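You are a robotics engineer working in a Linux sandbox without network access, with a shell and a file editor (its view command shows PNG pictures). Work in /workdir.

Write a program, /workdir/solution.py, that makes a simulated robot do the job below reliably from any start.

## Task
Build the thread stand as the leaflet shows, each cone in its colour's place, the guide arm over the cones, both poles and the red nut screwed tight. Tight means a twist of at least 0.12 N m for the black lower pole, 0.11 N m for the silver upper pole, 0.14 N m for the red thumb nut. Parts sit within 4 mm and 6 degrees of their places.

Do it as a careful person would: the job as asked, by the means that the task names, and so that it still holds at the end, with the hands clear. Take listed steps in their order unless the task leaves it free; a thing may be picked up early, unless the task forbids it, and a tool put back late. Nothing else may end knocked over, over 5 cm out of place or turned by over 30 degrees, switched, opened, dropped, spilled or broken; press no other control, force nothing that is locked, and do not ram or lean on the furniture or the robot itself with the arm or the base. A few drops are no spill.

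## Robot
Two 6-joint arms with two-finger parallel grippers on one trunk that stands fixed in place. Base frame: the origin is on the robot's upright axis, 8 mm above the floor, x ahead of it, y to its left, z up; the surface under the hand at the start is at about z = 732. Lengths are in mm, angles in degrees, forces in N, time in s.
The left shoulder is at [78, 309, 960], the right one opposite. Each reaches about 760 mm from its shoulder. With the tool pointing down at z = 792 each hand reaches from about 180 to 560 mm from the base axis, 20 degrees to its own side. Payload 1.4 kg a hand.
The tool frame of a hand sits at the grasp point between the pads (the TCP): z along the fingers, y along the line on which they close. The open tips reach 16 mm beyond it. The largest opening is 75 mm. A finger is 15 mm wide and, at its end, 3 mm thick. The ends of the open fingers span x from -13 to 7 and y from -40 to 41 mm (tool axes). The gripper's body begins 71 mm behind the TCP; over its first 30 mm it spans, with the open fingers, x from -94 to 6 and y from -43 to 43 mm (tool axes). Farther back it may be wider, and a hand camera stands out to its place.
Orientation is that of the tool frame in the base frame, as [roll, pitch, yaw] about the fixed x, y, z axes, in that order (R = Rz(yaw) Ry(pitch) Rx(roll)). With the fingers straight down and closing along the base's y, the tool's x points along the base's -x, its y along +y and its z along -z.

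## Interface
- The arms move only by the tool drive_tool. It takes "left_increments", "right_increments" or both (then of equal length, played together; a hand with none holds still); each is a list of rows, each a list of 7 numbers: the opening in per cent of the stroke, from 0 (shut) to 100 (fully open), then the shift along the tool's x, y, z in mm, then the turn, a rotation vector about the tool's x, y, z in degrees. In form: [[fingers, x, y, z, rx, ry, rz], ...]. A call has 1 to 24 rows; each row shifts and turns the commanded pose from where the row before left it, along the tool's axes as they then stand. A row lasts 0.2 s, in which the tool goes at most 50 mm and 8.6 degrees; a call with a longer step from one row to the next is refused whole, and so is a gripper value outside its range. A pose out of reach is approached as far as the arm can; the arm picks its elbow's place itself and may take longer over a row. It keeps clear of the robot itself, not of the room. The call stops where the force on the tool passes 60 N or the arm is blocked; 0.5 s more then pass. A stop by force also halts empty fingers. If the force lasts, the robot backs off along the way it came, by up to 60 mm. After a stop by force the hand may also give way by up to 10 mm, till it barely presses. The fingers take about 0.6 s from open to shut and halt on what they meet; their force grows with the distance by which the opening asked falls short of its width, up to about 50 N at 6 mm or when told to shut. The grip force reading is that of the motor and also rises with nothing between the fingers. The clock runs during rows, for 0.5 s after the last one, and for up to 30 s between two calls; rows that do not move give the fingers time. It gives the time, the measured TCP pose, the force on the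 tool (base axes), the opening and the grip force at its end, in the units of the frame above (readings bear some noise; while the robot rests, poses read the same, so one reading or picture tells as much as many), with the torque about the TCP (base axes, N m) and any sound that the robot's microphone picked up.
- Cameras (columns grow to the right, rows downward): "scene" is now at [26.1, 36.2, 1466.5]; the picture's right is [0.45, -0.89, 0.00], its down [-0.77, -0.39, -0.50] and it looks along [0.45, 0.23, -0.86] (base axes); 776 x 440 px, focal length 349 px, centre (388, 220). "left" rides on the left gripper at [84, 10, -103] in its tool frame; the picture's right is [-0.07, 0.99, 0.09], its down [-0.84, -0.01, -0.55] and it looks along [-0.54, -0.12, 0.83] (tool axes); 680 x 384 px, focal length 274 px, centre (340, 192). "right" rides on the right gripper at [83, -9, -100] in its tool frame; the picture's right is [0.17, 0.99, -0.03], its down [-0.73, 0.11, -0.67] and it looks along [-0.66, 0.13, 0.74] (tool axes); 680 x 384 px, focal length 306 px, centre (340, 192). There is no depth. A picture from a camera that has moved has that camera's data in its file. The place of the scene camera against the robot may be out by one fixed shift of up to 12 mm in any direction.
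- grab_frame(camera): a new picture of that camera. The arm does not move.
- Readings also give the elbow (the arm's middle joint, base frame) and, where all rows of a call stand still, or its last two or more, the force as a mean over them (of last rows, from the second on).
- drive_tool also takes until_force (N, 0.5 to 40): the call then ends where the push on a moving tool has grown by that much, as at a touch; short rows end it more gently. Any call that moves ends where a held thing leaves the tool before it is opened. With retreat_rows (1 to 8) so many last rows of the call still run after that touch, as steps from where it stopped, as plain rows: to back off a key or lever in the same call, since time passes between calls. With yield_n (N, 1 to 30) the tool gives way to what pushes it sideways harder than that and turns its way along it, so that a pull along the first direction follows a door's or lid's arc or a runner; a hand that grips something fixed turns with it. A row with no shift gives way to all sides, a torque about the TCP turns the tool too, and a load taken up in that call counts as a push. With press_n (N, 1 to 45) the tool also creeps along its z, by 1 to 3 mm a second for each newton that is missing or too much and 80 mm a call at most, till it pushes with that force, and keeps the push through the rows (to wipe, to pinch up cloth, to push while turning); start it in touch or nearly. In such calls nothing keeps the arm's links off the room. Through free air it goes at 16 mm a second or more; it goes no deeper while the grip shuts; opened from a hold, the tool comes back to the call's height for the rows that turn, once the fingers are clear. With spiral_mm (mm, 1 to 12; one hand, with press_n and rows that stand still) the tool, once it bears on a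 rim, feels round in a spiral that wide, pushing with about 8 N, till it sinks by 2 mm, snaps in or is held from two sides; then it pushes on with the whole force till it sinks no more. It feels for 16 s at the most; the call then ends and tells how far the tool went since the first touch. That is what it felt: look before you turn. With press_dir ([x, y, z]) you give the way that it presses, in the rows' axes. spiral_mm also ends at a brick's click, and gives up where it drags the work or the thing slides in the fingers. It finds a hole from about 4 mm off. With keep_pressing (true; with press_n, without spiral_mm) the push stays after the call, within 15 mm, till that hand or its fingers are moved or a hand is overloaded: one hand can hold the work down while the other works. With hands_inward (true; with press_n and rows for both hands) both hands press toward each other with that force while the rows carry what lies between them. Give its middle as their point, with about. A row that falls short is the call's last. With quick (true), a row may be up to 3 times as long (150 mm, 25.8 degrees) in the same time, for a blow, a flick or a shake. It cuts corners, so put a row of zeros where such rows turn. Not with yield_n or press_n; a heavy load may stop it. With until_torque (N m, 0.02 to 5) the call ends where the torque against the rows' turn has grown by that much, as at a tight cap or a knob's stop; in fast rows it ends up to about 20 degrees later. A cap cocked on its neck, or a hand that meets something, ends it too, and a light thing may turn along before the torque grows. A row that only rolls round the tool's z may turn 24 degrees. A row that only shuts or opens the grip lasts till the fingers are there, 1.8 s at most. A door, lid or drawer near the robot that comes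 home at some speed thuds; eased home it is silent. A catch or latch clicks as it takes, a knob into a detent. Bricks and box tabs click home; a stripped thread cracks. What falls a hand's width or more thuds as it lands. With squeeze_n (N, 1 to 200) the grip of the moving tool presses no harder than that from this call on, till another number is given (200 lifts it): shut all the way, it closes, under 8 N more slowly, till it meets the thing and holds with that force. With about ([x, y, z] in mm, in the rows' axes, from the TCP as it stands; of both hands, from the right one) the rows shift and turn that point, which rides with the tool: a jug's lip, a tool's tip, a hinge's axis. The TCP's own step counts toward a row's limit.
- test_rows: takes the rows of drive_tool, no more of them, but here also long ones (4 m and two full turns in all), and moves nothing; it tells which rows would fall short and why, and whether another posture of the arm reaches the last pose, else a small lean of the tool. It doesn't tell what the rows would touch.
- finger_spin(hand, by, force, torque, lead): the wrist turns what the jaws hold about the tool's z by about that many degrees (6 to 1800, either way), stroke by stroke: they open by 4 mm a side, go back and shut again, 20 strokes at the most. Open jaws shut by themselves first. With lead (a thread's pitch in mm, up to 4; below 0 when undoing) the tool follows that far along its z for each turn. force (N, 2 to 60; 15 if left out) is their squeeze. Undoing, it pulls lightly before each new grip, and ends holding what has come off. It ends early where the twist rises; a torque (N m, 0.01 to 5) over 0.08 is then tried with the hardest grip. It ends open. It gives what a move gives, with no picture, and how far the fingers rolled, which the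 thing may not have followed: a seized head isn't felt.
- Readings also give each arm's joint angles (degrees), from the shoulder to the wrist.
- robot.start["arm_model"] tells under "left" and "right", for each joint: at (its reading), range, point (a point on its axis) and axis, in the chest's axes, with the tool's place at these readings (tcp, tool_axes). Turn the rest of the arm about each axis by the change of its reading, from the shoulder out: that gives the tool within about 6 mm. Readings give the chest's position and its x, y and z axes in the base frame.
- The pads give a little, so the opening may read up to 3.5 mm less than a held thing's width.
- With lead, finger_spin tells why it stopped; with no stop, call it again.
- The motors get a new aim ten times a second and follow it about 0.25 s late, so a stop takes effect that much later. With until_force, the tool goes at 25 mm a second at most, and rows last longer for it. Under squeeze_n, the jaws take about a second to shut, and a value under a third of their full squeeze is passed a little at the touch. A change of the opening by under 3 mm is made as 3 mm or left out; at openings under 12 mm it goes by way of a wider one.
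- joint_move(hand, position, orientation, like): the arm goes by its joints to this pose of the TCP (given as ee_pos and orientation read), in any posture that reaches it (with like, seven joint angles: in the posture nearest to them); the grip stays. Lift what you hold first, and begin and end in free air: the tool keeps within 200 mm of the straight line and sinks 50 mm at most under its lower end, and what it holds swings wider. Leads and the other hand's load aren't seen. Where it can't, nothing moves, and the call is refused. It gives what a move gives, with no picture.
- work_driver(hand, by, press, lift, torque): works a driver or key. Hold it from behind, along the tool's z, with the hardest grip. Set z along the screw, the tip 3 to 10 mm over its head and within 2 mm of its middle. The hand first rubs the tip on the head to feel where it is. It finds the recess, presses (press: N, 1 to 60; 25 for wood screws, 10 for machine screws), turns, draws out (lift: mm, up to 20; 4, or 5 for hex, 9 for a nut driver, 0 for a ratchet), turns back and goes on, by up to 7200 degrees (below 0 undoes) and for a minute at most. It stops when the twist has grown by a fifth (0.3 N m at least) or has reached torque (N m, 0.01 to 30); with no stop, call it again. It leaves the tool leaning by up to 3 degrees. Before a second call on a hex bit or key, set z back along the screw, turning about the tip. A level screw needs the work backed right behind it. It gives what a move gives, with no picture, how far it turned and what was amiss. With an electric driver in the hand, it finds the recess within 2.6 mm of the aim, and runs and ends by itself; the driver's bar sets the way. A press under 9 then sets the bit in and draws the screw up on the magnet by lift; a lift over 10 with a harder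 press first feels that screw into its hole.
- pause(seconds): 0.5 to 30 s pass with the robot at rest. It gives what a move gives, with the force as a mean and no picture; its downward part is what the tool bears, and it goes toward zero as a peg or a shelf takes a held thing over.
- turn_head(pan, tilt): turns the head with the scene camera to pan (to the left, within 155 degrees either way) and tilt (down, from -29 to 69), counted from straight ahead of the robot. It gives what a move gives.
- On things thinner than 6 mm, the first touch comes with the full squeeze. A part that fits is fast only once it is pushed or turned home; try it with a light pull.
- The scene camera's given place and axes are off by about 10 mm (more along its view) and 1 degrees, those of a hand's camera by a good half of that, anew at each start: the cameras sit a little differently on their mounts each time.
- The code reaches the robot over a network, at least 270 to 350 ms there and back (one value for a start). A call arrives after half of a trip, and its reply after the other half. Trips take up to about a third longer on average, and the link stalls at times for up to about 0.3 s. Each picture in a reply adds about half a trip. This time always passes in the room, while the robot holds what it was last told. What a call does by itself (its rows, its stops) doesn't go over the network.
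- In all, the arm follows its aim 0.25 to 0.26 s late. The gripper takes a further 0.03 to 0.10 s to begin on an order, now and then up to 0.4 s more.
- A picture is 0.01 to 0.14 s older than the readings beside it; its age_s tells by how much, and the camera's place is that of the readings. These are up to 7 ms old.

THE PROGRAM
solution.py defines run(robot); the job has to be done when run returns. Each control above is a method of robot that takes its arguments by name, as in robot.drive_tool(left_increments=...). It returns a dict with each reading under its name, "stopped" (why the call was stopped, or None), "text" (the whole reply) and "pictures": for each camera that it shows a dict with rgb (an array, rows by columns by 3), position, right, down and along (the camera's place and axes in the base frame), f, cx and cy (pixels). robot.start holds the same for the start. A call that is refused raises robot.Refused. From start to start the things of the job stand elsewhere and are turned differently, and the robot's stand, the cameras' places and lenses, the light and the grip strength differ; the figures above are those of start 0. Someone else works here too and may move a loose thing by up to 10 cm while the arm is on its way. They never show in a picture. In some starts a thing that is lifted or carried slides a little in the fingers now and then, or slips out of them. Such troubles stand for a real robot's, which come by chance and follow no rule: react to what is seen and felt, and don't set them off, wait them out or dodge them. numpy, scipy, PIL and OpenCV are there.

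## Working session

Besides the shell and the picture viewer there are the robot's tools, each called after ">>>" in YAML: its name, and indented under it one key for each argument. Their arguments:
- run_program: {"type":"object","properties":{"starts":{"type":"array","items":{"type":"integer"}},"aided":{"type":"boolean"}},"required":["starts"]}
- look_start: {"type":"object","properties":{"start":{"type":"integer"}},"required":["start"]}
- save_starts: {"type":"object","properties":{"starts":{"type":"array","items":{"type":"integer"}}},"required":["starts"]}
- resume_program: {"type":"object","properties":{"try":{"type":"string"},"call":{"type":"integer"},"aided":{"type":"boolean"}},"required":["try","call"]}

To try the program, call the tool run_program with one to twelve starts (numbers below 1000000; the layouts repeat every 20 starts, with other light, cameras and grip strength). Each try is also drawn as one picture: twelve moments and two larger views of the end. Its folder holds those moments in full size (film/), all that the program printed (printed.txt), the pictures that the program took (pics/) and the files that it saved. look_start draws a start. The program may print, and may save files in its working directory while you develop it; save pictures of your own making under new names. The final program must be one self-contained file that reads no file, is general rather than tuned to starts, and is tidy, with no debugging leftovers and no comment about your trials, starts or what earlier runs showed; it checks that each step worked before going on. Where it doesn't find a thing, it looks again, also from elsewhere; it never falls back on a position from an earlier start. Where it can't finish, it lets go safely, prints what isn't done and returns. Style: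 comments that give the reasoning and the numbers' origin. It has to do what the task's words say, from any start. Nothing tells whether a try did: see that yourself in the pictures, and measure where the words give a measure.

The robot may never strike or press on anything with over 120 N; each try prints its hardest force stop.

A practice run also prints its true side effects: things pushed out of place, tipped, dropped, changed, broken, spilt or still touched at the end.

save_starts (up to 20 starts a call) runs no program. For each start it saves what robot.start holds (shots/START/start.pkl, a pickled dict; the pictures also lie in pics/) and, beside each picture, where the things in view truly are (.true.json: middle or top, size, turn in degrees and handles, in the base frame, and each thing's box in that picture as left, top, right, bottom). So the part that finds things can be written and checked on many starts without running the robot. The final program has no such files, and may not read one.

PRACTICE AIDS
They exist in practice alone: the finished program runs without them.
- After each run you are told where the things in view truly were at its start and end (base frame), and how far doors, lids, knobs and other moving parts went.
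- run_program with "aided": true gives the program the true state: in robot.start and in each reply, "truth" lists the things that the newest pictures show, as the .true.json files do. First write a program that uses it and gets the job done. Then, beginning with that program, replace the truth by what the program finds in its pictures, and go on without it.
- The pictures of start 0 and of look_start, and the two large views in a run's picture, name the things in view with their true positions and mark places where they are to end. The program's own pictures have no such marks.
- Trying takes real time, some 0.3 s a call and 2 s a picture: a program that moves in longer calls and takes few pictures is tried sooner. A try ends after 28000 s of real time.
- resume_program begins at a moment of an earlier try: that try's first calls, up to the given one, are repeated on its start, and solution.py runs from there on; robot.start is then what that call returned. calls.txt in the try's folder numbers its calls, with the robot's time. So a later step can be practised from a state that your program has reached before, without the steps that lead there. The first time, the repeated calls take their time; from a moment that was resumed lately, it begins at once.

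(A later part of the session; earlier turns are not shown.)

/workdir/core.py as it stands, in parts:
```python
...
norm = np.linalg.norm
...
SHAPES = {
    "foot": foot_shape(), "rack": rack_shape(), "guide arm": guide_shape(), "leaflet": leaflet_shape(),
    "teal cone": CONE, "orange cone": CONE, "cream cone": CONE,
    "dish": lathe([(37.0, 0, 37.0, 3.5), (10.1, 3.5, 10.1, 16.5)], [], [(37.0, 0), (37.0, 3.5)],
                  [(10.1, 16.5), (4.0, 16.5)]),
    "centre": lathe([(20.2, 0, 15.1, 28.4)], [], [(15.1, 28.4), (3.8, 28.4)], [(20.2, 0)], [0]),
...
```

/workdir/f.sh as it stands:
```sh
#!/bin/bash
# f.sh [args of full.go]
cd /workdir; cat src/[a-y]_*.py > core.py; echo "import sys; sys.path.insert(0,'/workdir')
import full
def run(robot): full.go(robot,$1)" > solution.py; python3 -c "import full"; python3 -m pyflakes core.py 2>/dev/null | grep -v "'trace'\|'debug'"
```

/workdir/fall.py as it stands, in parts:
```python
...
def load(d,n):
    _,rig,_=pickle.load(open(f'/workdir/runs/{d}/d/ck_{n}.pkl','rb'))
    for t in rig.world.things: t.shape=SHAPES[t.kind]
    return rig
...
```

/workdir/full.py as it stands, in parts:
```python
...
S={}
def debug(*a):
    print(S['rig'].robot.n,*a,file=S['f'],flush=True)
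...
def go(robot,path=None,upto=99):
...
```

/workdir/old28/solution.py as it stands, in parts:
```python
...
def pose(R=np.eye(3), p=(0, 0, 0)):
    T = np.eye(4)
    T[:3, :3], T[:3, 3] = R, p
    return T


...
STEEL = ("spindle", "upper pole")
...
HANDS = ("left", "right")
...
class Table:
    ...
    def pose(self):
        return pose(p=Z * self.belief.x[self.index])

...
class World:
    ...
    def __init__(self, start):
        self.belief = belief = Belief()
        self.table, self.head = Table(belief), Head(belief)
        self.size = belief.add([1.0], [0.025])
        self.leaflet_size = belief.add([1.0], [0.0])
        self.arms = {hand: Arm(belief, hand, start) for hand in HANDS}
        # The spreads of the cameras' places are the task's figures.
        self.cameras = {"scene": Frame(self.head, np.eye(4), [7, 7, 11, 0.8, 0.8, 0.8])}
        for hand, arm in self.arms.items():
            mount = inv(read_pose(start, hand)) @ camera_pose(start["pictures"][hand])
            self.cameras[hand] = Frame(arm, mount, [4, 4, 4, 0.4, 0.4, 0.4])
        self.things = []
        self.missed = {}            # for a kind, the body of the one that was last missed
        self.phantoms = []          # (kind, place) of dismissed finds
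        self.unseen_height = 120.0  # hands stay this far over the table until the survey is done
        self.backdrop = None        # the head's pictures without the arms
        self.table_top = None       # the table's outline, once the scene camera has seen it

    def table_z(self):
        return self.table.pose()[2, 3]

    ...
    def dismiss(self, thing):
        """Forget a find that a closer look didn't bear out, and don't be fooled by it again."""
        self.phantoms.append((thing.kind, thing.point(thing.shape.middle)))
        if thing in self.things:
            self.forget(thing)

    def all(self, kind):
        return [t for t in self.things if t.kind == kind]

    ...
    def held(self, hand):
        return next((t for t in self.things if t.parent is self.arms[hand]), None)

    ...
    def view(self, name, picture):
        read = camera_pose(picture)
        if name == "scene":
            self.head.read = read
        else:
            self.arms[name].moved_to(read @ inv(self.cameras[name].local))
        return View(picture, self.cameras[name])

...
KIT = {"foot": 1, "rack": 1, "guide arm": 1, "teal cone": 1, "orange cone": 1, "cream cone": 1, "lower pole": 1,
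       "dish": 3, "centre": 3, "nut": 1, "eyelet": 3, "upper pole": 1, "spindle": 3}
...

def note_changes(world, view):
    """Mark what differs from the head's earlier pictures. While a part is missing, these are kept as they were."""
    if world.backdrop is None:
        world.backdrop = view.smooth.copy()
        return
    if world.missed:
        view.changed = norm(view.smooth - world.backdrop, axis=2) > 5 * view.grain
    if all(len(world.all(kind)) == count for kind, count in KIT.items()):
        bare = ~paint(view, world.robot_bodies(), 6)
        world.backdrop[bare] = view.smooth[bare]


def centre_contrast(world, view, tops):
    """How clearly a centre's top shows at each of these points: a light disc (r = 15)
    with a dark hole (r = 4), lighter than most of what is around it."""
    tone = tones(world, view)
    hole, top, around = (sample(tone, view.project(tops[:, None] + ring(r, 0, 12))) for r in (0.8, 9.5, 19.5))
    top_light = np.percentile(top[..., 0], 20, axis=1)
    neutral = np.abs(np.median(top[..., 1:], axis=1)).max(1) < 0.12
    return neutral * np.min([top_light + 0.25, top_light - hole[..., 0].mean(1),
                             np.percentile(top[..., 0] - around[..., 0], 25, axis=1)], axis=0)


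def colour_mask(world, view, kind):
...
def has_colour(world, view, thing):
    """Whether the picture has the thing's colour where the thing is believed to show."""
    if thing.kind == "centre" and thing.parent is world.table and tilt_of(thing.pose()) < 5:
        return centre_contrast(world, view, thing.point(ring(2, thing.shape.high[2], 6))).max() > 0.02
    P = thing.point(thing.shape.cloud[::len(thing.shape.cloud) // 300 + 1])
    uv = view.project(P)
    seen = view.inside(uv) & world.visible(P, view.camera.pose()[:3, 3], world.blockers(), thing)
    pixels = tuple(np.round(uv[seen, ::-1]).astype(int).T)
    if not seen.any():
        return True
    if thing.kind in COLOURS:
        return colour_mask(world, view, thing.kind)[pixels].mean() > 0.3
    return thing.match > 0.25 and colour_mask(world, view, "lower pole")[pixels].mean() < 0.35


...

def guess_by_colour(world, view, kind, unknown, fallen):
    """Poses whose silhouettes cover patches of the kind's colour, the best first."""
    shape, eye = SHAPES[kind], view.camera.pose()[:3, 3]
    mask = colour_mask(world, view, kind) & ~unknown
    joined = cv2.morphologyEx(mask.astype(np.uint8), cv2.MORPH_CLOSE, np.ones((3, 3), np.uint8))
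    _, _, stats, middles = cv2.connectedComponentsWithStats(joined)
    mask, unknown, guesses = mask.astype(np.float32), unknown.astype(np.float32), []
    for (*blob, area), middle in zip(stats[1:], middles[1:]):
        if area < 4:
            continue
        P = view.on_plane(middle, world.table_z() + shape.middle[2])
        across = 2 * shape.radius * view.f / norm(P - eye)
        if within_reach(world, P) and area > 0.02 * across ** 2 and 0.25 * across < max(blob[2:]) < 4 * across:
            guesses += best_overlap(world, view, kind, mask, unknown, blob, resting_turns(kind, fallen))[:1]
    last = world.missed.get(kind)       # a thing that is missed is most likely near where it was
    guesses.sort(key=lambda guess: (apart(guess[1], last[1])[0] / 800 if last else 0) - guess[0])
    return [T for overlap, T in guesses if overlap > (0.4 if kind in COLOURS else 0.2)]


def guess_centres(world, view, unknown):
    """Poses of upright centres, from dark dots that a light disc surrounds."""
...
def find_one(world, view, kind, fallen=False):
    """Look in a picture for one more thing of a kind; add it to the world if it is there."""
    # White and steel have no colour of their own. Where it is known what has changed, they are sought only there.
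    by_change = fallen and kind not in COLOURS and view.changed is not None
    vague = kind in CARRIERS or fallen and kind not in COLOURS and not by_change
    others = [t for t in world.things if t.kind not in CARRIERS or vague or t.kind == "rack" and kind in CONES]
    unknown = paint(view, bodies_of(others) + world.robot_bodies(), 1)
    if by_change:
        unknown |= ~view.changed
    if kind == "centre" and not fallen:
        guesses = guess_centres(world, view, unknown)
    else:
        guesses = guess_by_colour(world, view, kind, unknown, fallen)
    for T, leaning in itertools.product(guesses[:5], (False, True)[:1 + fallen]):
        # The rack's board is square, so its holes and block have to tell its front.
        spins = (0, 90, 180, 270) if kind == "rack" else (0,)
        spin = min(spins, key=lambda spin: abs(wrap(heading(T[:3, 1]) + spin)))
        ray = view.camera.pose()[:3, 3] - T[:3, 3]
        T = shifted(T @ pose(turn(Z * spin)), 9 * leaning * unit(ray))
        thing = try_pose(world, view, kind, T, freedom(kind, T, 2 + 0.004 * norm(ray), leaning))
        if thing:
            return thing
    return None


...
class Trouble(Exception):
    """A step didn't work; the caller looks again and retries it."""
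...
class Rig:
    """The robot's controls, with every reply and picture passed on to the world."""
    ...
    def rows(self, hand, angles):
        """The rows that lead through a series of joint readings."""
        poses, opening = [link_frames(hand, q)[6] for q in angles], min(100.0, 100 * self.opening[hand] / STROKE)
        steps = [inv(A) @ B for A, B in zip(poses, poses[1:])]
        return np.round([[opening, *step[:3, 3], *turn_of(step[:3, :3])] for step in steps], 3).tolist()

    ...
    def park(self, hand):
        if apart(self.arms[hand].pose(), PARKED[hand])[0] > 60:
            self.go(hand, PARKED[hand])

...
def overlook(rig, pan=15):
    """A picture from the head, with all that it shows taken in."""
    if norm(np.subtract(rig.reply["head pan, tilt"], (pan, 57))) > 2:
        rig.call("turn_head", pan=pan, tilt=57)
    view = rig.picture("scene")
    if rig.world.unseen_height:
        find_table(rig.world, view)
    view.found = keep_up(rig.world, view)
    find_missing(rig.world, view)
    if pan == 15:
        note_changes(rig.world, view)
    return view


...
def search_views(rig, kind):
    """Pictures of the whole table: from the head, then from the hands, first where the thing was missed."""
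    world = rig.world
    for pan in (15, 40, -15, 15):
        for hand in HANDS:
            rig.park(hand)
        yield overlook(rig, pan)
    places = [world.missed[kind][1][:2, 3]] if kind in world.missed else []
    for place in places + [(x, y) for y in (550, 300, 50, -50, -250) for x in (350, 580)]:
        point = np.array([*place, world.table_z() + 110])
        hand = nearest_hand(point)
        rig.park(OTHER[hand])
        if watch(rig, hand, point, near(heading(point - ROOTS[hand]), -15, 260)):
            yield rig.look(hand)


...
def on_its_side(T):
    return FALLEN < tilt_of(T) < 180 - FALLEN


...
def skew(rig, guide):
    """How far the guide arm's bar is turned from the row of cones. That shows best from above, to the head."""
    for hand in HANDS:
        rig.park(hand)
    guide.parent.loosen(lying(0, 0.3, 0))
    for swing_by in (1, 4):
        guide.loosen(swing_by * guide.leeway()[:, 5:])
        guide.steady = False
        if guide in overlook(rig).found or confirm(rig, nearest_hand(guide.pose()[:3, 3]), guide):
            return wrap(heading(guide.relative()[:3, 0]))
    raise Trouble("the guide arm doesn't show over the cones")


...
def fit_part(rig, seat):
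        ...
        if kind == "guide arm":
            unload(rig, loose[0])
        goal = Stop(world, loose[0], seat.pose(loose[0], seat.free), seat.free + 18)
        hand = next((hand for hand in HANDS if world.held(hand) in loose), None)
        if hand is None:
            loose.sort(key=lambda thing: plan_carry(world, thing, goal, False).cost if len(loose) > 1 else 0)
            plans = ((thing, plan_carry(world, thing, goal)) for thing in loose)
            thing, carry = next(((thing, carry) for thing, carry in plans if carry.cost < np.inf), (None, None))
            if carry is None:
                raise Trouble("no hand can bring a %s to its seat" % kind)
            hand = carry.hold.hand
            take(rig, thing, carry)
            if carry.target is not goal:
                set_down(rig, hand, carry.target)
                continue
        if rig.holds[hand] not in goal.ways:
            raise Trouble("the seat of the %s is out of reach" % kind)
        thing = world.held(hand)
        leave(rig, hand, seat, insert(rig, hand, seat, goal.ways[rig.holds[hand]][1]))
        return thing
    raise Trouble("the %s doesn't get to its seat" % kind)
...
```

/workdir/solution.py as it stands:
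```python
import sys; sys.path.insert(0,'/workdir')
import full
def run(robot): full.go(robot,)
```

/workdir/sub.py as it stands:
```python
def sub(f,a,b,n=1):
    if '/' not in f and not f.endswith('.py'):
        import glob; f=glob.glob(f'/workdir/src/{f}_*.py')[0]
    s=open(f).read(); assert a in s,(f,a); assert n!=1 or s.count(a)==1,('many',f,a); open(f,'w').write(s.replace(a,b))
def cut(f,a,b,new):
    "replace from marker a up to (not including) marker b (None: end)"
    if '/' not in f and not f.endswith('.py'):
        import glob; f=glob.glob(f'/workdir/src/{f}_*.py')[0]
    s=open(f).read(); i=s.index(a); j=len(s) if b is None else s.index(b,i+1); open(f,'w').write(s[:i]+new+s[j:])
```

View /workdir/m.png

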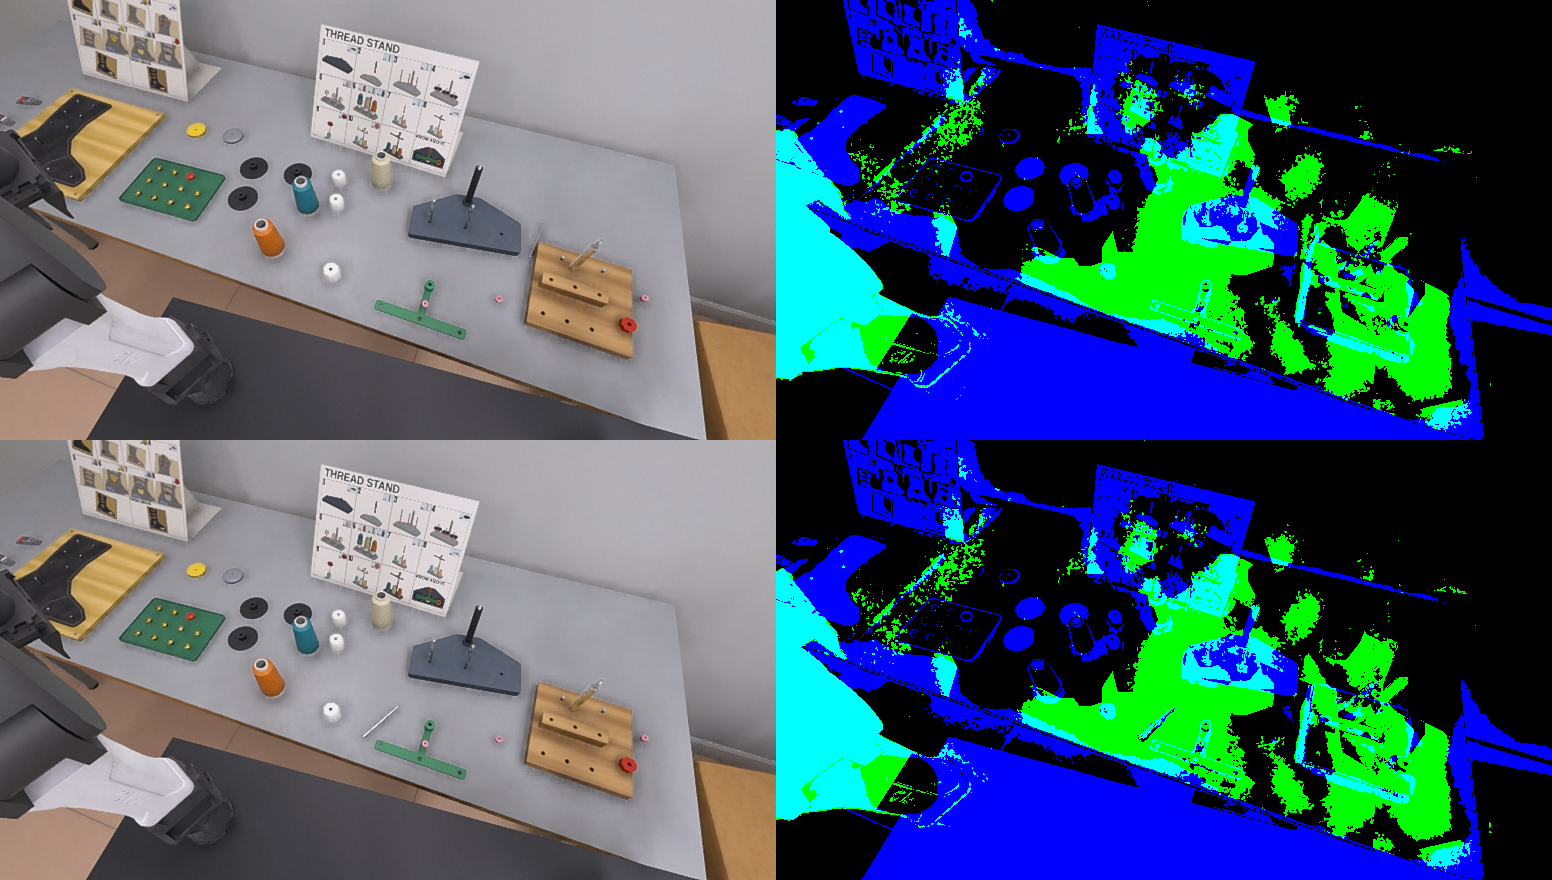

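```bash
cd /workdir && grep -l DROP runs/*/d/out.txt | tr '\n' ' '; du -sh runs; df -h . | tail -1; cat > p2.py <<'E'
from dv import *
import core
ims=[]
for n in (324,372):
    w,v=pickle.load(open(f'/tmp/find_{n}.pkl','rb'))
    for t in w.things: t.shape=SHAPES[t.kind]
    ratio=np.clip(128+200*np.log((v.smooth+20)/(w.backdrop+20)),0,255).astype(np.uint8)
    ch=norm(ratio-cv2.medianBlur(ratio,25).astype(np.float32),axis=2);print(np.median(ch),v.grain)
    m=ch>4*np.median(ch)
    ims.append(np.hstack([np.clip(ch*6,0,255),m*255]).astype(np.uint8)[100:400])
cv2.imwrite('m.png',np.vstack(ims))
E
python3 p2.py
```

```text
runs/018_start127/d/out.txt runs/018_start129/d/out.txt runs/018_start133/d/out.txt runs/018_start134/d/out.txt runs/018_start135/d/out.txt runs/018_start137/d/out.txt runs/018_start147/d/out.txt runs/018_start167/d/out.txt 22G	runs
/dev/vda        252G   27G   55G  33% /
2.0 1.6634236574172974
2.0 1.6803302764892578
```

View /workdir/m.png

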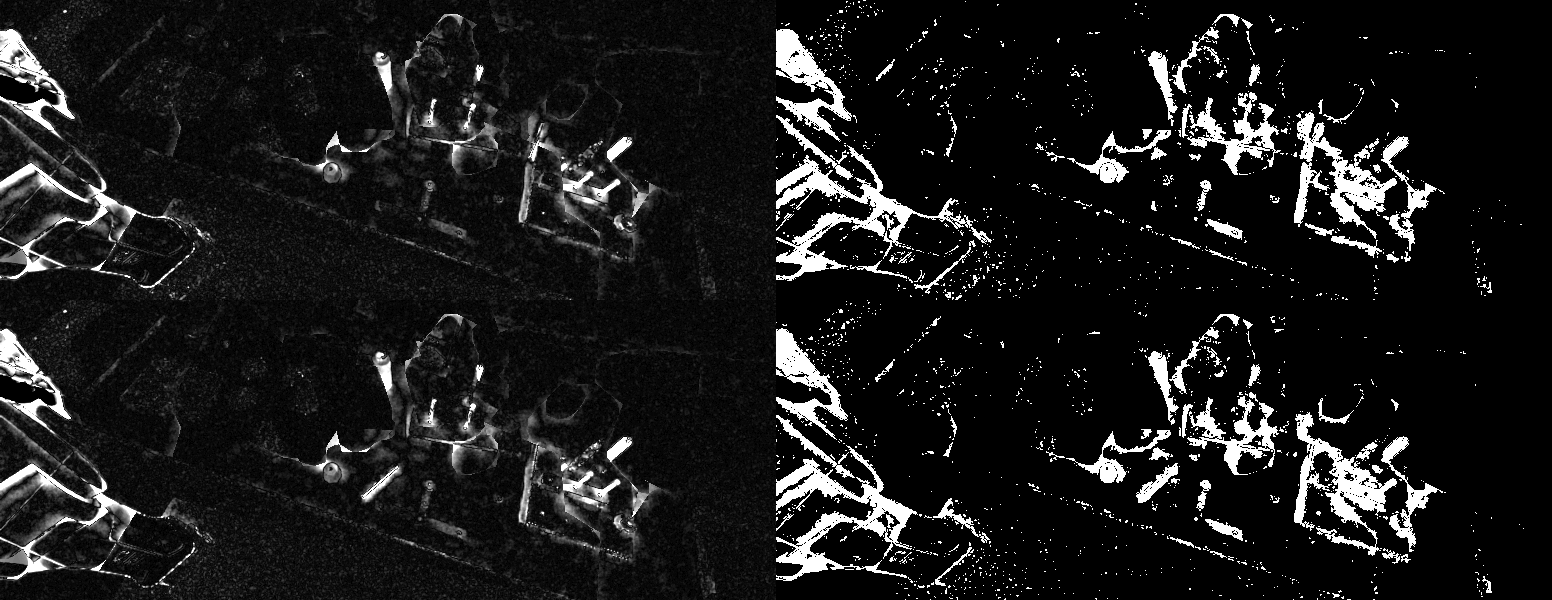

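```bash
cd /workdir && cat fall.py | head -40; grep -h "close s\|close upper" runs/018*/d/out.txt | cut -c1-100; sed -n 95,139p src/b_shapes.py
```

```text
"""the close pictures of dropped things"""
from rp import *
from ckl import *
import re
def cases(kinds=None,run='018'):
    for f in sorted(glob.glob(f'/workdir/runs/{run}*/d/out.txt')):
        d=f.split('/')[3]
        for l in open(f):
            m=re.match(r'(\d+) == done close (.*) \[(.*)\] tilt (\d+) yaw (\S+)',l)
            if m and (kinds is None or m[2].split()[-1] in kinds): yield d,int(m[1]),m[2],np.array(m[3].split(','),float),int(m[4]),float(m[5])
def load(d,n):
    _,rig,_=pickle.load(open(f'/workdir/runs/{d}/d/ck_{n}.pkl','rb'))
    for t in rig.world.things: t.shape=SHAPES[t.kind]
    return rig
def views(rig,d,n):
    for m,name,kw,r,v in replay(rig,d,n,n+6):
        if v is not None: yield v
if __name__=='__main__':
    rows=[]
    for d,n,kind,p,tilt,yaw in cases(sys.argv[1].split(',')):
        if tilt==0 and len(rows)>=6 or tilt==0 and sys.argv[1]!='eyelet': continue
        rig=load(d,n);w=rig.world;row=[];R=int(sys.argv[2])
        for v in views(rig,d,n):
            w.track(v);uv=v.project(p[None])[0]
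            if kind=='eyelet':
                k,_,st,mid=cv2.connectedComponentsWithStats(colour_mask(w,v,kind).astype(np.uint8));mid=mid[1:][st[1:,4]>30]
                if len(mid): uv=mid[norm(mid-uv,axis=1).argmin()]
            im=cv2.resize(cv2.getRectSubPix(v.rgb[...,::-1].astype(np.uint8),(R,R),tuple(uv.tolist())),(180,180),interpolation=cv2.INTER_CUBIC)
            cv2.putText(im,f'{d[-3:]} {n} {tilt}',(2,12),0,.4,(0,255,255));row.append(im)
        rows.append(np.hstack(row+[row[0]*0]*(3-len(row))))
    rows+=[rows[0]*0]*(len(rows)%2);cv2.imwrite('/tmp/m.jpg',np.vstack([np.hstack(rows[i:i+2]) for i in range(0,len(rows),2)]))
157 == done close spindle [468.0, -39.0, 784.0] tilt 0 yaw 148.0 t=291 real 221 cpu 31
208 == done close spindle [511.0, -184.0, 751.0] tilt 107 yaw -82.0 t=408 real 294 cpu 34
308 == done close upper pole [355.0, -59.0, 740.0] tilt 90 yaw 130.0 t=619 real 439 cpu 46
207 == done close spindle [500.0, -83.0, 767.0] tilt 90 yaw 3.0 t=404 real 329 cpu 53
212 == done close spindle [475.0, -85.0, 778.0] tilt 49 yaw 44.0 t=426 real 311 cpu 37
206 == done close spindle [534.0, 25.0, 822.0] tilt 0 yaw -109.0 t=417 real 304 cpu 35
342 == done close upper pole [496.0, -185.0, 861.0] tilt 0 yaw -80.0 t=682 real 493 cpu 52
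190 == done close spindle [465.0, 141.0, 740.0] tilt 90 yaw 142.0 t=370 real 277 cpu 37
170 == done close spindle [486.0, 5.0, 734.0] tilt 90 yaw -176.0 t=337 real 255 cpu 30
                 [(4.3, RACK_TOP, x, -69.2) for x, _, _ in RACK_SPINDLES],
                 rim(board, (0, RACK_TOP)) + rim(block, (RACK_TOP, RACK_BLOCK_TOP))[:2], step=8.0)


def guide_shape():
    hub = Round(10.3, 0, 10.3, GUIDE_HUB_TOP, *GUIDE_HUB)
    outline = [(-7.5, 30), (-7.5, -26.2), (-97.6, -26.2), (-97.6, -47.4), (97.6, -47.4), (97.6, -26.2),
               (7.5, -26.2), (7.5, 30)]
    return Shape([box(-97.6, 97.6, -47.4, -26.2, 0, GUIDE_TOP), box(-7.5, 7.5, -28, 30, 0, GUIDE_TOP), hub], [hub],
                 [(4.3, GUIDE_TOP, *at) for at in GUIDE_HOLES]
                 + [(r, z, *GUIDE_HUB) for r, z in ((10.3, GUIDE_HUB_TOP), (3.8, GUIDE_HUB_TOP), (10.3, 0.2))],
                 rim(outline, (0, GUIDE_TOP))[:-2], step=4.0)


def on_leaflet(points):
    """Points given across and up the sheet, in the leaflet's frame."""
    points = np.array(points, float)
    return points[:, :1] * X + points[:, 1:] * LEAFLET_UP


def leaflet_shape():
    sheet = on_leaflet([(-223.5, 6), (223.5, 6), (223.5, 324.5), (-223.5, 324.5)])
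    plan = on_leaflet([(114, 29.5), (206.5, 29.5), (206.5, 58.5), (170, 79.5), (150, 79.5), (114, 58.5)])
    lines = [line for corners in (sheet, plan) for line in zip(corners, np.roll(corners, -1, axis=0))]
    return Shape([Hull([*sheet, (-223.5, 165, 0), (223.5, 165, 0)])], lines=lines, step=14.0)


CONE = lathe([(25.5, 0, 25.0, 9.6), (27.5, 9.6, 21.5, 93.2), (21.5, 93.2, 13.8, 98.0), (13.8, 98.0, 13.0, 104.8)],
             [1], [(27.5, 9.6), (21.5, 93.2), (10.4, 104.8)], [(13.8, 98.0), (13.0, 104.8)])
SHAPES = {
    "foot": foot_shape(), "rack": rack_shape(), "guide arm": guide_shape(), "leaflet": leaflet_shape(),
    "teal cone": CONE, "orange cone": CONE, "cream cone": CONE,
    "dish": lathe([(37.0, 0, 37.0, 3.5), (10.1, 3.5, 10.1, 16.5)], [], [(37.0, 0), (37.0, 3.5)],
                  [(10.1, 16.5), (4.0, 16.5)]),
    "centre": lathe([(20.2, 0, 15.1, 28.4)], [], [(15.1, 28.4), (3.8, 28.4)], [(20.2, 0)], [0]),
    "eyelet": lathe([(3.8, 0, 3.8, 4.3), (6.9, 4.3, 6.9, 13.0)], [1], [(6.9, 4.3), (6.9, 13.0)],
                    [(3.8, 0), (2.5, 13.6), (2.5, -0.1)], [0]),
    "nut": lathe([(8.0, 0, 8.0, 5.1), (14.5, 5.1, 14.5, 15.6)], [1], [(14.5, 5.1), (14.5, 15.6), (3.6, 15.6)],
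                 [(8.0, 0)], [0]),
    "spindle": lathe([(3.7, 0, 3.7, SPINDLE_LENGTH)], [0], [], [(3.7, 0.6), (3.7, SPINDLE_LENGTH - 0.6)]),
    "lower pole": lathe([(8.25, 0, 8.25, LOWER_SHOULDER), (3.65, LOWER_SHOULDER, 3.65, LOWER_TOP)], [0, 1],
                        [(8.25, 0), (8.25, LOWER_SHOULDER)], [(3.65, LOWER_TOP - 0.6)]),
    "upper pole": lathe([(7.5, 0, 7.5, UPPER_SHOULDER), (3.65, UPPER_SHOULDER, 3.65, UPPER_TOP)], [0, 1],
                        [], [(7.5, 0), (7.5, UPPER_SHOULDER), (3.65, UPPER_TOP - 0.6)]),
}
```

```bash
cd /workdir && python3 - <<'E'
from sub import *
cut('e','def note_changes(world, view):','def centre_contrast','''def note_changes(world, view):
    """Mark what differs from the head's last picture in which no part was missing."""
    if world.backdrop is not None:
        view.changed = norm(view.smooth - world.backdrop, axis=2) > 5 * view.grain
    if all(len(world.all(kind)) == count for kind, count in KIT.items()):
        world.backdrop = view.smooth


''')
sub('d',"self.backdrop = None        # the head's pictures without the arms","self.backdrop = None        # an earlier picture from the head")
sub('g','''    """A picture from the head, with all that it shows taken in."""
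''','''    """A picture from the head, with all that it shows taken in. The arms and their shadows get out of the way first."""
    with suppress(Trouble):
        for hand in HANDS:
            rig.park(hand)
''')
sub('g','''    for pan in (15, 40, -15, 15):
        for hand in HANDS:
            rig.park(hand)
''','''    for pan in (15, 15, 40, -15, 15):
''')
sub('i','''    for hand in HANDS:
        rig.park(hand)
    guide.parent.loosen''','''    guide.parent.loosen''')
sub('e','''def guess_by_colour(world, view, kind, unknown, fallen):
    """Poses whose silhouettes cover patches of the kind's colour, the best first."""
    shape, eye = SHAPES[kind], view.camera.pose()[:3, 3]
    mask = colour_mask(world, view, kind) & ~unknown
''','''def guess_by_patches(world, view, kind, mask, unknown, fallen):
    """Poses whose silhouettes cover patches of a mask, the best first."""
    shape, eye, mask = SHAPES[kind], view.camera.pose()[:3, 3], mask & ~unknown
''')
sub('e','''    if by_change:
        unknown |= ~view.changed
    if kind == "centre" and not fallen:
        guesses = guess_centres(world, view, unknown)
    else:
        guesses = guess_by_colour(world, view, kind, unknown, fallen)
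''','''    if kind == "centre" and not fallen:
        guesses = guess_centres(world, view, unknown)
    else:
        mask = view.changed if by_change else colour_mask(world, view, kind)
        guesses = guess_by_patches(world, view, kind, mask, unknown, fallen)
''')
sub('e','''    return thing.match > 0.25 and colour_mask(world, view, "lower pole")[pixels].mean() < 0.35
''','''    if thing.kind in STEEL and on_its_side(thing.pose()):       # its edges are faint there, but it gleams
        gleam = cv2.dilate(colour_mask(world, view, thing.kind).astype(np.uint8), np.ones((9, 9), np.uint8))
        return gleam[pixels].mean() > 0.3
    return thing.match > 0.25 and colour_mask(world, view, "lower pole")[pixels].mean() < 0.35
''')
sub('j','''            if carry is None:
                raise Trouble("no hand can bring a %s to its seat" % kind)
''','''            if carry is None:
                for thing in [t for t in loose if t.parent is world.table and kind in world.missed]:
                    world.dismiss(thing)        # it may only have looked like the one that was missed
                raise Trouble("no hand can bring a %s to its seat" % kind)
''')
E
cat >> full.py <<'E'
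# forced slips, for practice: DROPS = step numbers in which the first carry loses its part
DROPS=set();RND=[None]
_play=Rig.play;_take=core.take;_go=Rig.go
def take(rig,thing,carry):
    _take(rig,thing,carry)
    if S['i']-1 in DROPS: DROPS.discard(S['i']-1);S['armed']=carry.hold.hand
def go_(self,hand,T):
    S['going']=True
    try: return _go(self,hand,T)
    finally: S['going']=False
def play(self,hand,rows,**o):
    if S.get('armed')==hand and S.get('going') and self.world.held(hand):
        S['armed']=None
        if RND[0] is None: RND[0]=np.random.default_rng(int(self.world.table_z()*1000))
        k=max(1,int(len(rows)*RND[0].uniform(0.15,0.9)));_play(self,hand,rows[:k]+[[min(100,self.arms[hand].gap/0.75+35)]+r[1:] for r in rows[k:k+1]+[[0]*7]*2]);_play(self,hand,[[0]*7])
        t=self.world.held(hand);debug('DROP',t.kind,t.pose()[:3,3]-Z*self.world.table_z());return 'dropped'
    return _play(self,hand,rows,**o)
core.take=take;Rig.play=play;Rig.go=go_
def drops(robot,steps,upto=99,path=None):
    DROPS.update(steps);go(robot,path,upto)
E
./f.sh; sed -i 's/full.go(robot,)/full.drops(robot,(4,6,7,8),9)/' solution.py; cat solution.py
```

```text
import sys; sys.path.insert(0,'/workdir')
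import full
def run(robot): full.drops(robot,(4,6,7,8),9)
```

>>> run_program:
  starts: [421,422,423,424,425,426,428,436]
  aided: true

```text
start 421: the program ran to its end; ended at 469 s after 236 calls; force stops 0; side effects: none; picture: runs/031_start421/film.png
truly, at the start (base frame, mm): steel spindle middle [485.0, -87.0, 792.0], turned -9.0 degrees; black cone dish middle [287.0, 704.0, 741.0], turned -115.0 degrees; white cone centre middle [353.0, 371.0, 747.0], turned 149.0 degrees; teal thread cone middle [276.0, 382.0, 784.0], turned -53.0 degrees; steel spindle middle [505.0, -130.0, 792.0], turned 1.0 degrees; black cone dish middle [494.0, 706.0, 741.0], turned 12.0 degrees; white cone centre middle [666.0, 202.0, 747.0], turned -164.0 degrees; cream thread cone middle [464.0, 428.0, 784.0], turned 108.0 degrees; steel spindle middle [524.0, -173.0, 792.0], turned 74.0 degrees; black cone dish middle [469.0, 583.0, 741.0], turned -77.0 degrees; white cone centre middle [268.0, 522.0, 747.0], turned 1.0 degrees; orange thread cone middle [324.0, 460.0, 784.0], turned 92.0 degrees; green guide arm middle [329.0, 194.0, 742.0], turned 90.0 degrees; pink thread eyelet middle [591.0, 38.0, 739.0], turned -14.0 degrees; pink thread eyelet middle [369.0, 13.0, 739.0], turned -57.0 degrees; pink thread eyelet middle [316.0, -72.0, 739.0], turned -15.0 degrees
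truly, at the end (base frame, mm): steel spindle middle [485.0, -87.0, 792.0], turned -9.0 degrees; black cone dish middle [287.0, 704.0, 741.0], turned -115.0 degrees; white cone centre middle [353.0, 371.0, 747.0], turned 149.0 degrees; teal thread cone middle [276.0, 382.0, 784.0], turned -53.0 degrees; steel spindle middle [505.0, -130.0, 792.0], turned 1.0 degrees; black cone dish middle [494.0, 706.0, 741.0], turned 12.0 degrees; white cone centre middle [666.0, 202.0, 747.0], turned -164.0 degrees; cream thread cone middle [464.0, 428.0, 784.0], turned 108.0 degrees; steel spindle middle [524.0, -173.0, 792.0], turned 74.0 degrees; black cone dish middle [469.0, 583.0, 741.0], turned -77.0 degrees; white cone centre middle [268.0, 522.0, 747.0], turned 1.0 degrees; orange thread cone middle [324.0, 460.0, 784.0], turned 92.0 degrees; green guide arm middle [329.0, 194.0, 742.0], turned 90.0 degrees; pink thread eyelet middle [538.0, 31.0, 739.0], turned -143.0 degrees; black lower pole middle [566.0, 29.0, 741.0], turned -61.0 degrees; silver upper pole middle [576.0, -97.0, 817.0], turned 67.0 degrees
failed 5 Trouble('no hand can bring a lower pole to its seat')

start 422: the program ran to its end; ended at 863 s after 446 calls; force stops 0; side effects: none; picture: runs/031_start422/film.png
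truly, at the start (base frame, mm): steel spindle middle [458.0, -99.0, 795.0], turned 79.0 degrees; black cone dish middle [296.0, 652.0, 744.0], turned -101.0 degrees; white cone centre middle [328.0, 338.0, 750.0], turned 179.0 degrees; teal thread cone middle [536.0, 478.0, 788.0], turned -7.0 degrees; steel spindle middle [487.0, -137.0, 795.0], turned -138.0 degrees; black cone dish middle [372.0, 577.0, 744.0], turned -140.0 degrees; white cone centre middle [287.0, 458.0, 750.0], turned -166.0 degrees; cream thread cone middle [445.0, 474.0, 788.0], turned -55.0 degrees; steel spindle middle [515.0, -175.0, 795.0], turned 152.0 degrees; black cone dish middle [570.0, 625.0, 744.0], turned -147.0 degrees; white cone centre middle [437.0, 362.0, 750.0], turned 143.0 degrees; orange thread cone middle [358.0, 433.0, 788.0], turned 54.0 degrees; green guide arm middle [330.0, 166.0, 745.0], turned 66.0 degrees; pink thread eyelet middle [483.0, 9.0, 743.0], turned 62.0 degrees; pink thread eyelet middle [297.0, -67.0, 743.0], turned -42.0 degrees; pink thread eyelet middle [321.0, 245.0, 743.0], turned -85.0 degrees
truly, at the end (base frame, mm): steel spindle middle [458.0, -100.0, 795.0], turned 96.0 degrees; black cone dish middle [296.0, 652.0, 744.0], turned -101.0 degrees; white cone centre middle [328.0, 338.0, 750.0], turned 179.0 degrees; teal thread cone middle [536.0, 478.0, 788.0], turned -7.0 degrees; steel spindle middle [464.0, 99.0, 792.0], turned -102.0 degrees; black cone dish middle [372.0, 577.0, 744.0], turned -140.0 degrees; white cone centre middle [287.0, 458.0, 750.0], turned -166.0 degrees; cream thread cone middle [445.0, 474.0, 788.0], turned -55.0 degrees; steel spindle middle [437.0, 107.0, 758.0], turned -123.0 degrees; black cone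 dish middle [570.0, 625.0, 744.0], turned -147.0 degrees; white cone centre middle [437.0, 362.0, 750.0], turned 143.0 degrees; orange thread cone middle [358.0, 433.0, 788.0], turned 54.0 degrees; green guide arm middle [330.0, 166.0, 745.0], turned 66.0 degrees; pink thread eyelet middle [483.0, 9.0, 743.0], turned 62.0 degrees; pink thread eyelet middle [297.0, -67.0, 743.0], turned -42.0 degrees; pink thread eyelet middle [321.0, 245.0, 743.0], turned -85.0 degrees
failed 8 NoWay('no free way for the left arm')

start 423: the program ran to its end; ended at 765 s after 388 calls; force stops 0; side effects: stand lower on the floor; picture: runs/031_start423/film.png
truly, at the start (base frame, mm): steel spindle middle [514.0, -127.0, 807.0], turned -1.0 degrees; black cone dish middle [262.0, 609.0, 756.0], turned 55.0 degrees; white cone centre middle [393.0, 525.0, 762.0], turned -81.0 degrees; teal thread cone middle [321.0, 345.0, 799.0], turned 104.0 degrees; steel spindle middle [493.0, -170.0, 807.0], turned 146.0 degrees; black cone dish middle [377.0, 673.0, 756.0], turned -75.0 degrees; white cone centre middle [457.0, 595.0, 762.0], turned -127.0 degrees; cream thread cone middle [317.0, 442.0, 799.0], turned -126.0 degrees; steel spindle middle [471.0, -212.0, 807.0], turned -95.0 degrees; black cone dish middle [547.0, 384.0, 756.0], turned -16.0 degrees; white cone centre middle [428.0, 411.0, 762.0], turned 104.0 degrees; orange thread cone middle [595.0, 536.0, 799.0], turned 153.0 degrees; green guide arm middle [338.0, 164.0, 757.0], turned 99.0 degrees; pink thread eyelet middle [451.0, 40.0, 754.0], turned 27.0 degrees; pink thread eyelet middle [488.0, -14.0, 754.0], turned -170.0 degrees; pink thread eyelet middle [396.0, 7.0, 754.0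], turned 136.0 degrees
truly, at the end (base frame, mm): steel spindle middle [514.0, -127.0, 807.0], turned -1.0 degrees; black cone dish middle [262.0, 609.0, 756.0], turned 55.0 degrees; white cone centre middle [393.0, 525.0, 762.0], turned -81.0 degrees; teal thread cone middle [321.0, 345.0, 799.0], turned 104.0 degrees; steel spindle middle [493.0, -170.0, 807.0], turned 146.0 degrees; black cone dish middle [377.0, 673.0, 756.0], turned -75.0 degrees; white cone centre middle [457.0, 595.0, 762.0], turned -127.0 degrees; cream thread cone middle [317.0, 442.0, 799.0], turned -126.0 degrees; steel spindle middle [471.0, -212.0, 807.0], turned -95.0 degrees; black cone dish middle [547.0, 384.0, 756.0], turned -16.0 degrees; white cone centre middle [428.0, 411.0, 762.0], turned 104.0 degrees; orange thread cone middle [595.0, 536.0, 799.0], turned 153.0 degrees; green guide arm middle [338.0, 164.0, 757.0], turned 99.0 degrees; pink thread eyelet middle [451.0, 40.0, 754.0], turned 27.0 degrees; pink thread eyelet middle [488.0, -14.0, 754.0], turned -170.0 degrees; pink thread eyelet middle [396.0, 7.0, 754.0], turned 136.0 degrees
failed 5 Trouble('no hand can bring a lower pole to its seat')

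start 424: the program ran to its end; ended at 867 s after 479 calls; force stops 2, the hardest at 64 N; side effects: none; picture: runs/031_start424/film.png
truly, at the start (base frame, mm): steel spindle middle [399.0, -240.0, 807.0], turned -29.0 degrees; black cone dish middle [308.0, 540.0, 756.0], turned -38.0 degrees; white cone centre middle [299.0, 299.0, 762.0], turned 81.0 degrees; teal thread cone middle [388.0, 320.0, 799.0], turned 150.0 degrees; steel spindle middle [397.0, -287.0, 807.0], turned -129.0 degrees; black cone dish middle [454.0, 442.0, 756.0], turned -139.0 degrees; white cone centre middle [390.0, 222.0, 762.0], turned -140.0 degrees; orange thread cone middle [290.0, 366.0, 799.0], turned -27.0 degrees; steel spindle middle [396.0, -334.0, 807.0], turned 7.0 degrees; black cone dish middle [606.0, 488.0, 756.0], turned -72.0 degrees; white cone centre middle [568.0, 202.0, 762.0], turned 106.0 degrees; cream thread cone middle [577.0, 273.0, 799.0], turned -62.0 degrees; green guide arm middle [258.0, 56.0, 757.0], turned -95.0 degrees; pink thread eyelet middle [257.0, -145.0, 755.0], turned 89.0 degrees; pink thread eyelet middle [305.0, -54.0, 755.0], turned 59.0 degrees; pink thread eyelet middle [533.0, -137.0, 755.0], turned -175.0 degrees
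truly, at the end (base frame, mm): steel spindle middle [816.0, -258.0, 752.0], turned -27.0 degrees; black cone dish middle [308.0, 540.0, 756.0], turned -38.0 degrees; white cone centre middle [299.0, 299.0, 762.0], turned 81.0 degrees; teal thread cone middle [388.0, 320.0, 799.0], turned 150.0 degrees; steel spindle middle [458.0, -31.0, 803.0], turned -95.0 degrees; black cone dish middle [454.0, 442.0, 756.0], turned -139.0 degrees; white cone centre middle [390.0, 222.0, 762.0], turned -140.0 degrees; orange thread cone middle [290.0, 366.0, 799.0], turned -27.0 degrees; steel spindle middle [459.0, -259.0, 772.0], turned -117.0 degrees; black cone dish middle [606.0, 488.0, 756.0], turned -72.0 degrees; white cone centre middle [568.0, 202.0, 762.0], turned 106.0 degrees; cream thread cone middle [577.0, 273.0, 799.0], turned -62.0 degrees; green guide arm middle [258.0, 56.0, 757.0], turned -95.0 degrees; pink thread eyelet middle [257.0, -145.0, 755.0], turned 89.0 degrees; pink thread eyelet middle [305.0, -54.0, 755.0], turned 59.0 degrees; black lower pole middle [541.0, 40.0, 840.0], turned 74.0 degrees
failed 8 Trouble('no hand can bring a spindle to its seat')

start 425: the program ran to its end; ended at 1055 s after 534 calls; force stops 0; side effects: none; picture: runs/031_start425/film.png
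truly, at the start (base frame, mm): steel spindle middle [416.0, -225.0, 792.0], turned 64.0 degrees; black cone dish middle [374.0, 553.0, 740.0], turned 104.0 degrees; white cone centre middle [356.0, 151.0, 746.0], turned 78.0 degrees; cream thread cone middle [323.0, 381.0, 785.0], turned -160.0 degrees; steel spindle middle [411.0, -273.0, 792.0], turned 61.0 degrees; black cone dish middle [488.0, 509.0, 740.0], turned 167.0 degrees; white cone centre middle [635.0, 126.0, 746.0], turned -72.0 degrees; orange thread cone middle [527.0, 282.0, 785.0], turned 123.0 degrees; steel spindle middle [405.0, -320.0, 792.0], turned 51.0 degrees; black cone dish middle [641.0, 478.0, 740.0], turned -98.0 degrees; white cone centre middle [556.0, 348.0, 746.0], turned -150.0 degrees; teal thread cone middle [464.0, 348.0, 785.0], turned 148.0 degrees; green guide arm middle [357.0, -47.0, 741.0], turned -94.0 degrees; pink thread eyelet middle [264.0, -130.0, 739.0], turned 150.0 degrees; pink thread eyelet middle [620.0, -199.0, 739.0], turned -26.0 degrees; pink thread eyelet middle [569.0, -232.0, 739.0], turned -65.0 degrees
truly, at the end (base frame, mm): steel spindle middle [499.0, -83.0, 755.0], turned 156.0 degrees; black cone dish middle [374.0, 553.0, 740.0], turned 104.0 degrees; white cone centre middle [356.0, 151.0, 746.0], turned 78.0 degrees; cream thread cone middle [323.0, 381.0, 785.0], turned -160.0 degrees; steel spindle middle [481.0, 19.0, 788.0], turned 107.0 degrees; black cone dish middle [488.0, 509.0, 740.0], turned 167.0 degrees; white cone centre middle [635.0, 126.0, 746.0], turned -72.0 degrees; orange thread cone middle [527.0, 282.0, 785.0], turned 123.0 degrees; steel spindle middle [498.0, 102.0, 788.0], turned -90.0 degrees; black cone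 dish middle [641.0, 478.0, 740.0], turned -98.0 degrees; white cone centre middle [556.0, 348.0, 746.0], turned -150.0 degrees; teal thread cone middle [464.0, 348.0, 785.0], turned 148.0 degrees; green guide arm middle [314.0, 25.0, 741.0], turned -97.0 degrees; pink thread eyelet middle [264.0, -130.0, 739.0], turned 150.0 degrees; black lower pole middle [553.0, 4.0, 827.0], turned 127.0 degrees; silver upper pole middle [479.0, -325.0, 818.0], turned 54.0 degrees

start 426: the program ran to its end; ended at 1097 s after 547 calls; force stops 0; side effects: none; picture: runs/031_start426/film.png
truly, at the start (base frame, mm): steel spindle middle [502.0, -99.0, 794.0], turned 23.0 degrees; black cone dish middle [323.0, 625.0, 744.0], turned -96.0 degrees; white cone centre middle [396.0, 362.0, 749.0], turned 21.0 degrees; teal thread cone middle [612.0, 385.0, 786.0], turned 166.0 degrees; steel spindle middle [486.0, -142.0, 794.0], turned -95.0 degrees; black cone dish middle [467.0, 543.0, 744.0], turned 95.0 degrees; white cone centre middle [634.0, 583.0, 749.0], turned 148.0 degrees; orange thread cone middle [509.0, 392.0, 786.0], turned -104.0 degrees; steel spindle middle [469.0, -186.0, 794.0], turned 145.0 degrees; black cone dish middle [608.0, 516.0, 744.0], turned 97.0 degrees; white cone centre middle [365.0, 458.0, 749.0], turned -10.0 degrees; cream thread cone middle [283.0, 494.0, 786.0], turned -163.0 degrees; green guide arm middle [309.0, 184.0, 745.0], turned -92.0 degrees; pink thread eyelet middle [316.0, -287.0, 742.0], turned 20.0 degrees; pink thread eyelet middle [344.0, -11.0, 742.0], turned -86.0 degrees; pink thread eyelet middle [391.0, -296.0, 742.0], turned 28.0 degrees
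truly, at the end (base frame, mm): steel spindle middle [600.0, 87.0, 739.0], turned 176.0 degrees; black cone dish middle [323.0, 625.0, 744.0], turned -96.0 degrees; white cone centre middle [396.0, 362.0, 749.0], turned 21.0 degrees; teal thread cone middle [612.0, 385.0, 786.0], turned 166.0 degrees; steel spindle middle [513.0, 238.0, 790.0], turned -89.0 degrees; black cone dish middle [467.0, 543.0, 744.0], turned 95.0 degrees; white cone centre middle [634.0, 583.0, 749.0], turned 148.0 degrees; orange thread cone middle [509.0, 392.0, 786.0], turned -104.0 degrees; steel spindle middle [474.0, 167.0, 790.0], turned -168.0 degrees; black cone dish middle [608.0, 516.0, 744.0], turned 97.0 degrees; white cone centre middle [365.0, 458.0, 749.0], turned -10.0 degrees; cream thread cone middle [283.0, 494.0, 786.0], turned -163.0 degrees; green guide arm middle [306.0, 187.0, 745.0], turned -93.0 degrees; pink thread eyelet middle [316.0, -287.0, 742.0], turned 20.0 degrees; pink thread eyelet middle [391.0, -296.0, 742.0], turned 28.0 degrees; black lower pole middle [535.0, 132.0, 827.0], turned 157.0 degrees

start 428: the program ran to its end; ended at 799 s after 438 calls; force stops 3, the hardest at 69 N; side effects: none; picture: runs/031_start428/film.png
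truly, at the start (base frame, mm): steel spindle middle [491.0, -155.0, 801.0], turned -53.0 degrees; black cone dish middle [387.0, 592.0, 749.0], turned 113.0 degrees; white cone centre middle [451.0, 470.0, 755.0], turned -3.0 degrees; teal thread cone middle [568.0, 455.0, 793.0], turned 136.0 degrees; steel spindle middle [477.0, -201.0, 801.0], turned -176.0 degrees; black cone dish middle [508.0, 601.0, 749.0], turned -82.0 degrees; white cone centre middle [652.0, 270.0, 755.0], turned -61.0 degrees; cream thread cone middle [342.0, 306.0, 793.0], turned 162.0 degrees; steel spindle middle [463.0, -246.0, 801.0], turned 22.0 degrees; black cone dish middle [636.0, 595.0, 749.0], turned -60.0 degrees; white cone centre middle [637.0, 59.0, 755.0], turned 62.0 degrees; orange thread cone middle [662.0, 384.0, 793.0], turned 20.0 degrees; green guide arm middle [362.0, 162.0, 750.0], turned -95.0 degrees; pink thread eyelet middle [327.0, -244.0, 748.0], turned 72.0 degrees; pink thread eyelet middle [364.0, 119.0, 748.0], turned 176.0 degrees; pink thread eyelet middle [637.0, -78.0, 748.0], turned 64.0 degrees
truly, at the end (base frame, mm): steel spindle middle [509.0, -63.0, 755.0], turned -52.0 degrees; black cone dish middle [387.0, 592.0, 749.0], turned 113.0 degrees; white cone centre middle [451.0, 470.0, 755.0], turned -3.0 degrees; teal thread cone middle [568.0, 455.0, 793.0], turned 136.0 degrees; steel spindle middle [489.0, 22.0, 797.0], turned -160.0 degrees; black cone dish middle [508.0, 601.0, 749.0], turned -82.0 degrees; white cone centre middle [652.0, 270.0, 755.0], turned -61.0 degrees; cream thread cone middle [342.0, 306.0, 793.0], turned 162.0 degrees; steel spindle middle [404.0, -124.0, 765.0], turned -102.0 degrees; black cone dish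 middle [636.0, 595.0, 749.0], turned -60.0 degrees; white cone centre middle [637.0, 59.0, 755.0], turned 62.0 degrees; orange thread cone middle [662.0, 384.0, 793.0], turned 20.0 degrees; green guide arm middle [362.0, 162.0, 750.0], turned -95.0 degrees; pink thread eyelet middle [327.0, -244.0, 748.0], turned 72.0 degrees; black lower pole middle [564.0, 104.0, 835.0], turned -100.0 degrees; silver upper pole middle [528.0, -263.0, 826.0], turned -6.0 degrees
failed 8 Trouble('no hand can bring a spindle to its seat')

start 436: the program ran to its end; ended at 1342 s after 692 calls; force stops 0; side effects: stand spindle2 on the floor; picture: runs/031_start436/film.png
truly, at the start (base frame, mm): steel spindle middle [406.0, -238.0, 796.0], turned 84.0 degrees; black cone dish middle [458.0, 491.0, 746.0], turned 2.0 degrees; white cone centre middle [321.0, 210.0, 751.0], turned 70.0 degrees; teal thread cone middle [474.0, 324.0, 789.0], turned -180.0 degrees; steel spindle middle [401.0, -284.0, 796.0], turned 19.0 degrees; black cone dish middle [555.0, 508.0, 746.0], turned -103.0 degrees; white cone centre middle [498.0, 259.0, 751.0], turned -35.0 degrees; cream thread cone middle [593.0, 172.0, 789.0], turned -53.0 degrees; steel spindle middle [396.0, -331.0, 796.0], turned -53.0 degrees; black cone dish middle [565.0, 389.0, 746.0], turned -118.0 degrees; white cone centre middle [571.0, 278.0, 751.0], turned -170.0 degrees; orange thread cone middle [349.0, 359.0, 789.0], turned -83.0 degrees; green guide arm middle [308.0, 3.0, 747.0], turned -95.0 degrees; pink thread eyelet middle [301.0, 1.0, 749.0], turned 31.0 degrees; pink thread eyelet middle [431.0, -440.0, 744.0], turned 84.0 degrees; pink thread eyelet middle [352.0, -146.0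, 744.0], turned 129.0 degrees
truly, at the end (base frame, mm): steel spindle middle [481.0, -135.0, 760.0], turned -42.0 degrees; black cone dish middle [458.0, 491.0, 746.0], turned 2.0 degrees; white cone centre middle [321.0, 210.0, 751.0], turned 70.0 degrees; teal thread cone middle [474.0, 324.0, 789.0], turned -180.0 degrees; steel spindle middle [503.0, 32.0, 793.0], turned 66.0 degrees; black cone dish middle [555.0, 508.0, 746.0], turned -103.0 degrees; white cone centre middle [498.0, 259.0, 751.0], turned -35.0 degrees; cream thread cone middle [593.0, 172.0, 789.0], turned -53.0 degrees; steel spindle middle [-89.0, -346.0, 1.0], turned -41.0 degrees; black cone dish middle [565.0, 389.0, 746.0], turned -118.0 degrees; white cone centre middle [571.0, 278.0, 751.0], turned -170.0 degrees; orange thread cone middle [349.0, 359.0, 789.0], turned -83.0 degrees; green guide arm middle [308.0, 3.0, 747.0], turned -95.0 degrees; pink thread eyelet middle [301.0, 1.0, 749.0], turned 31.0 degrees; pink thread eyelet middle [431.0, -440.0, 744.0], turned 84.0 degrees; pink thread eyelet middle [352.0, -146.0, 744.0], turned 129.0 degrees
failed 8 Trouble('the spindle slipped out of the fingers')
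```

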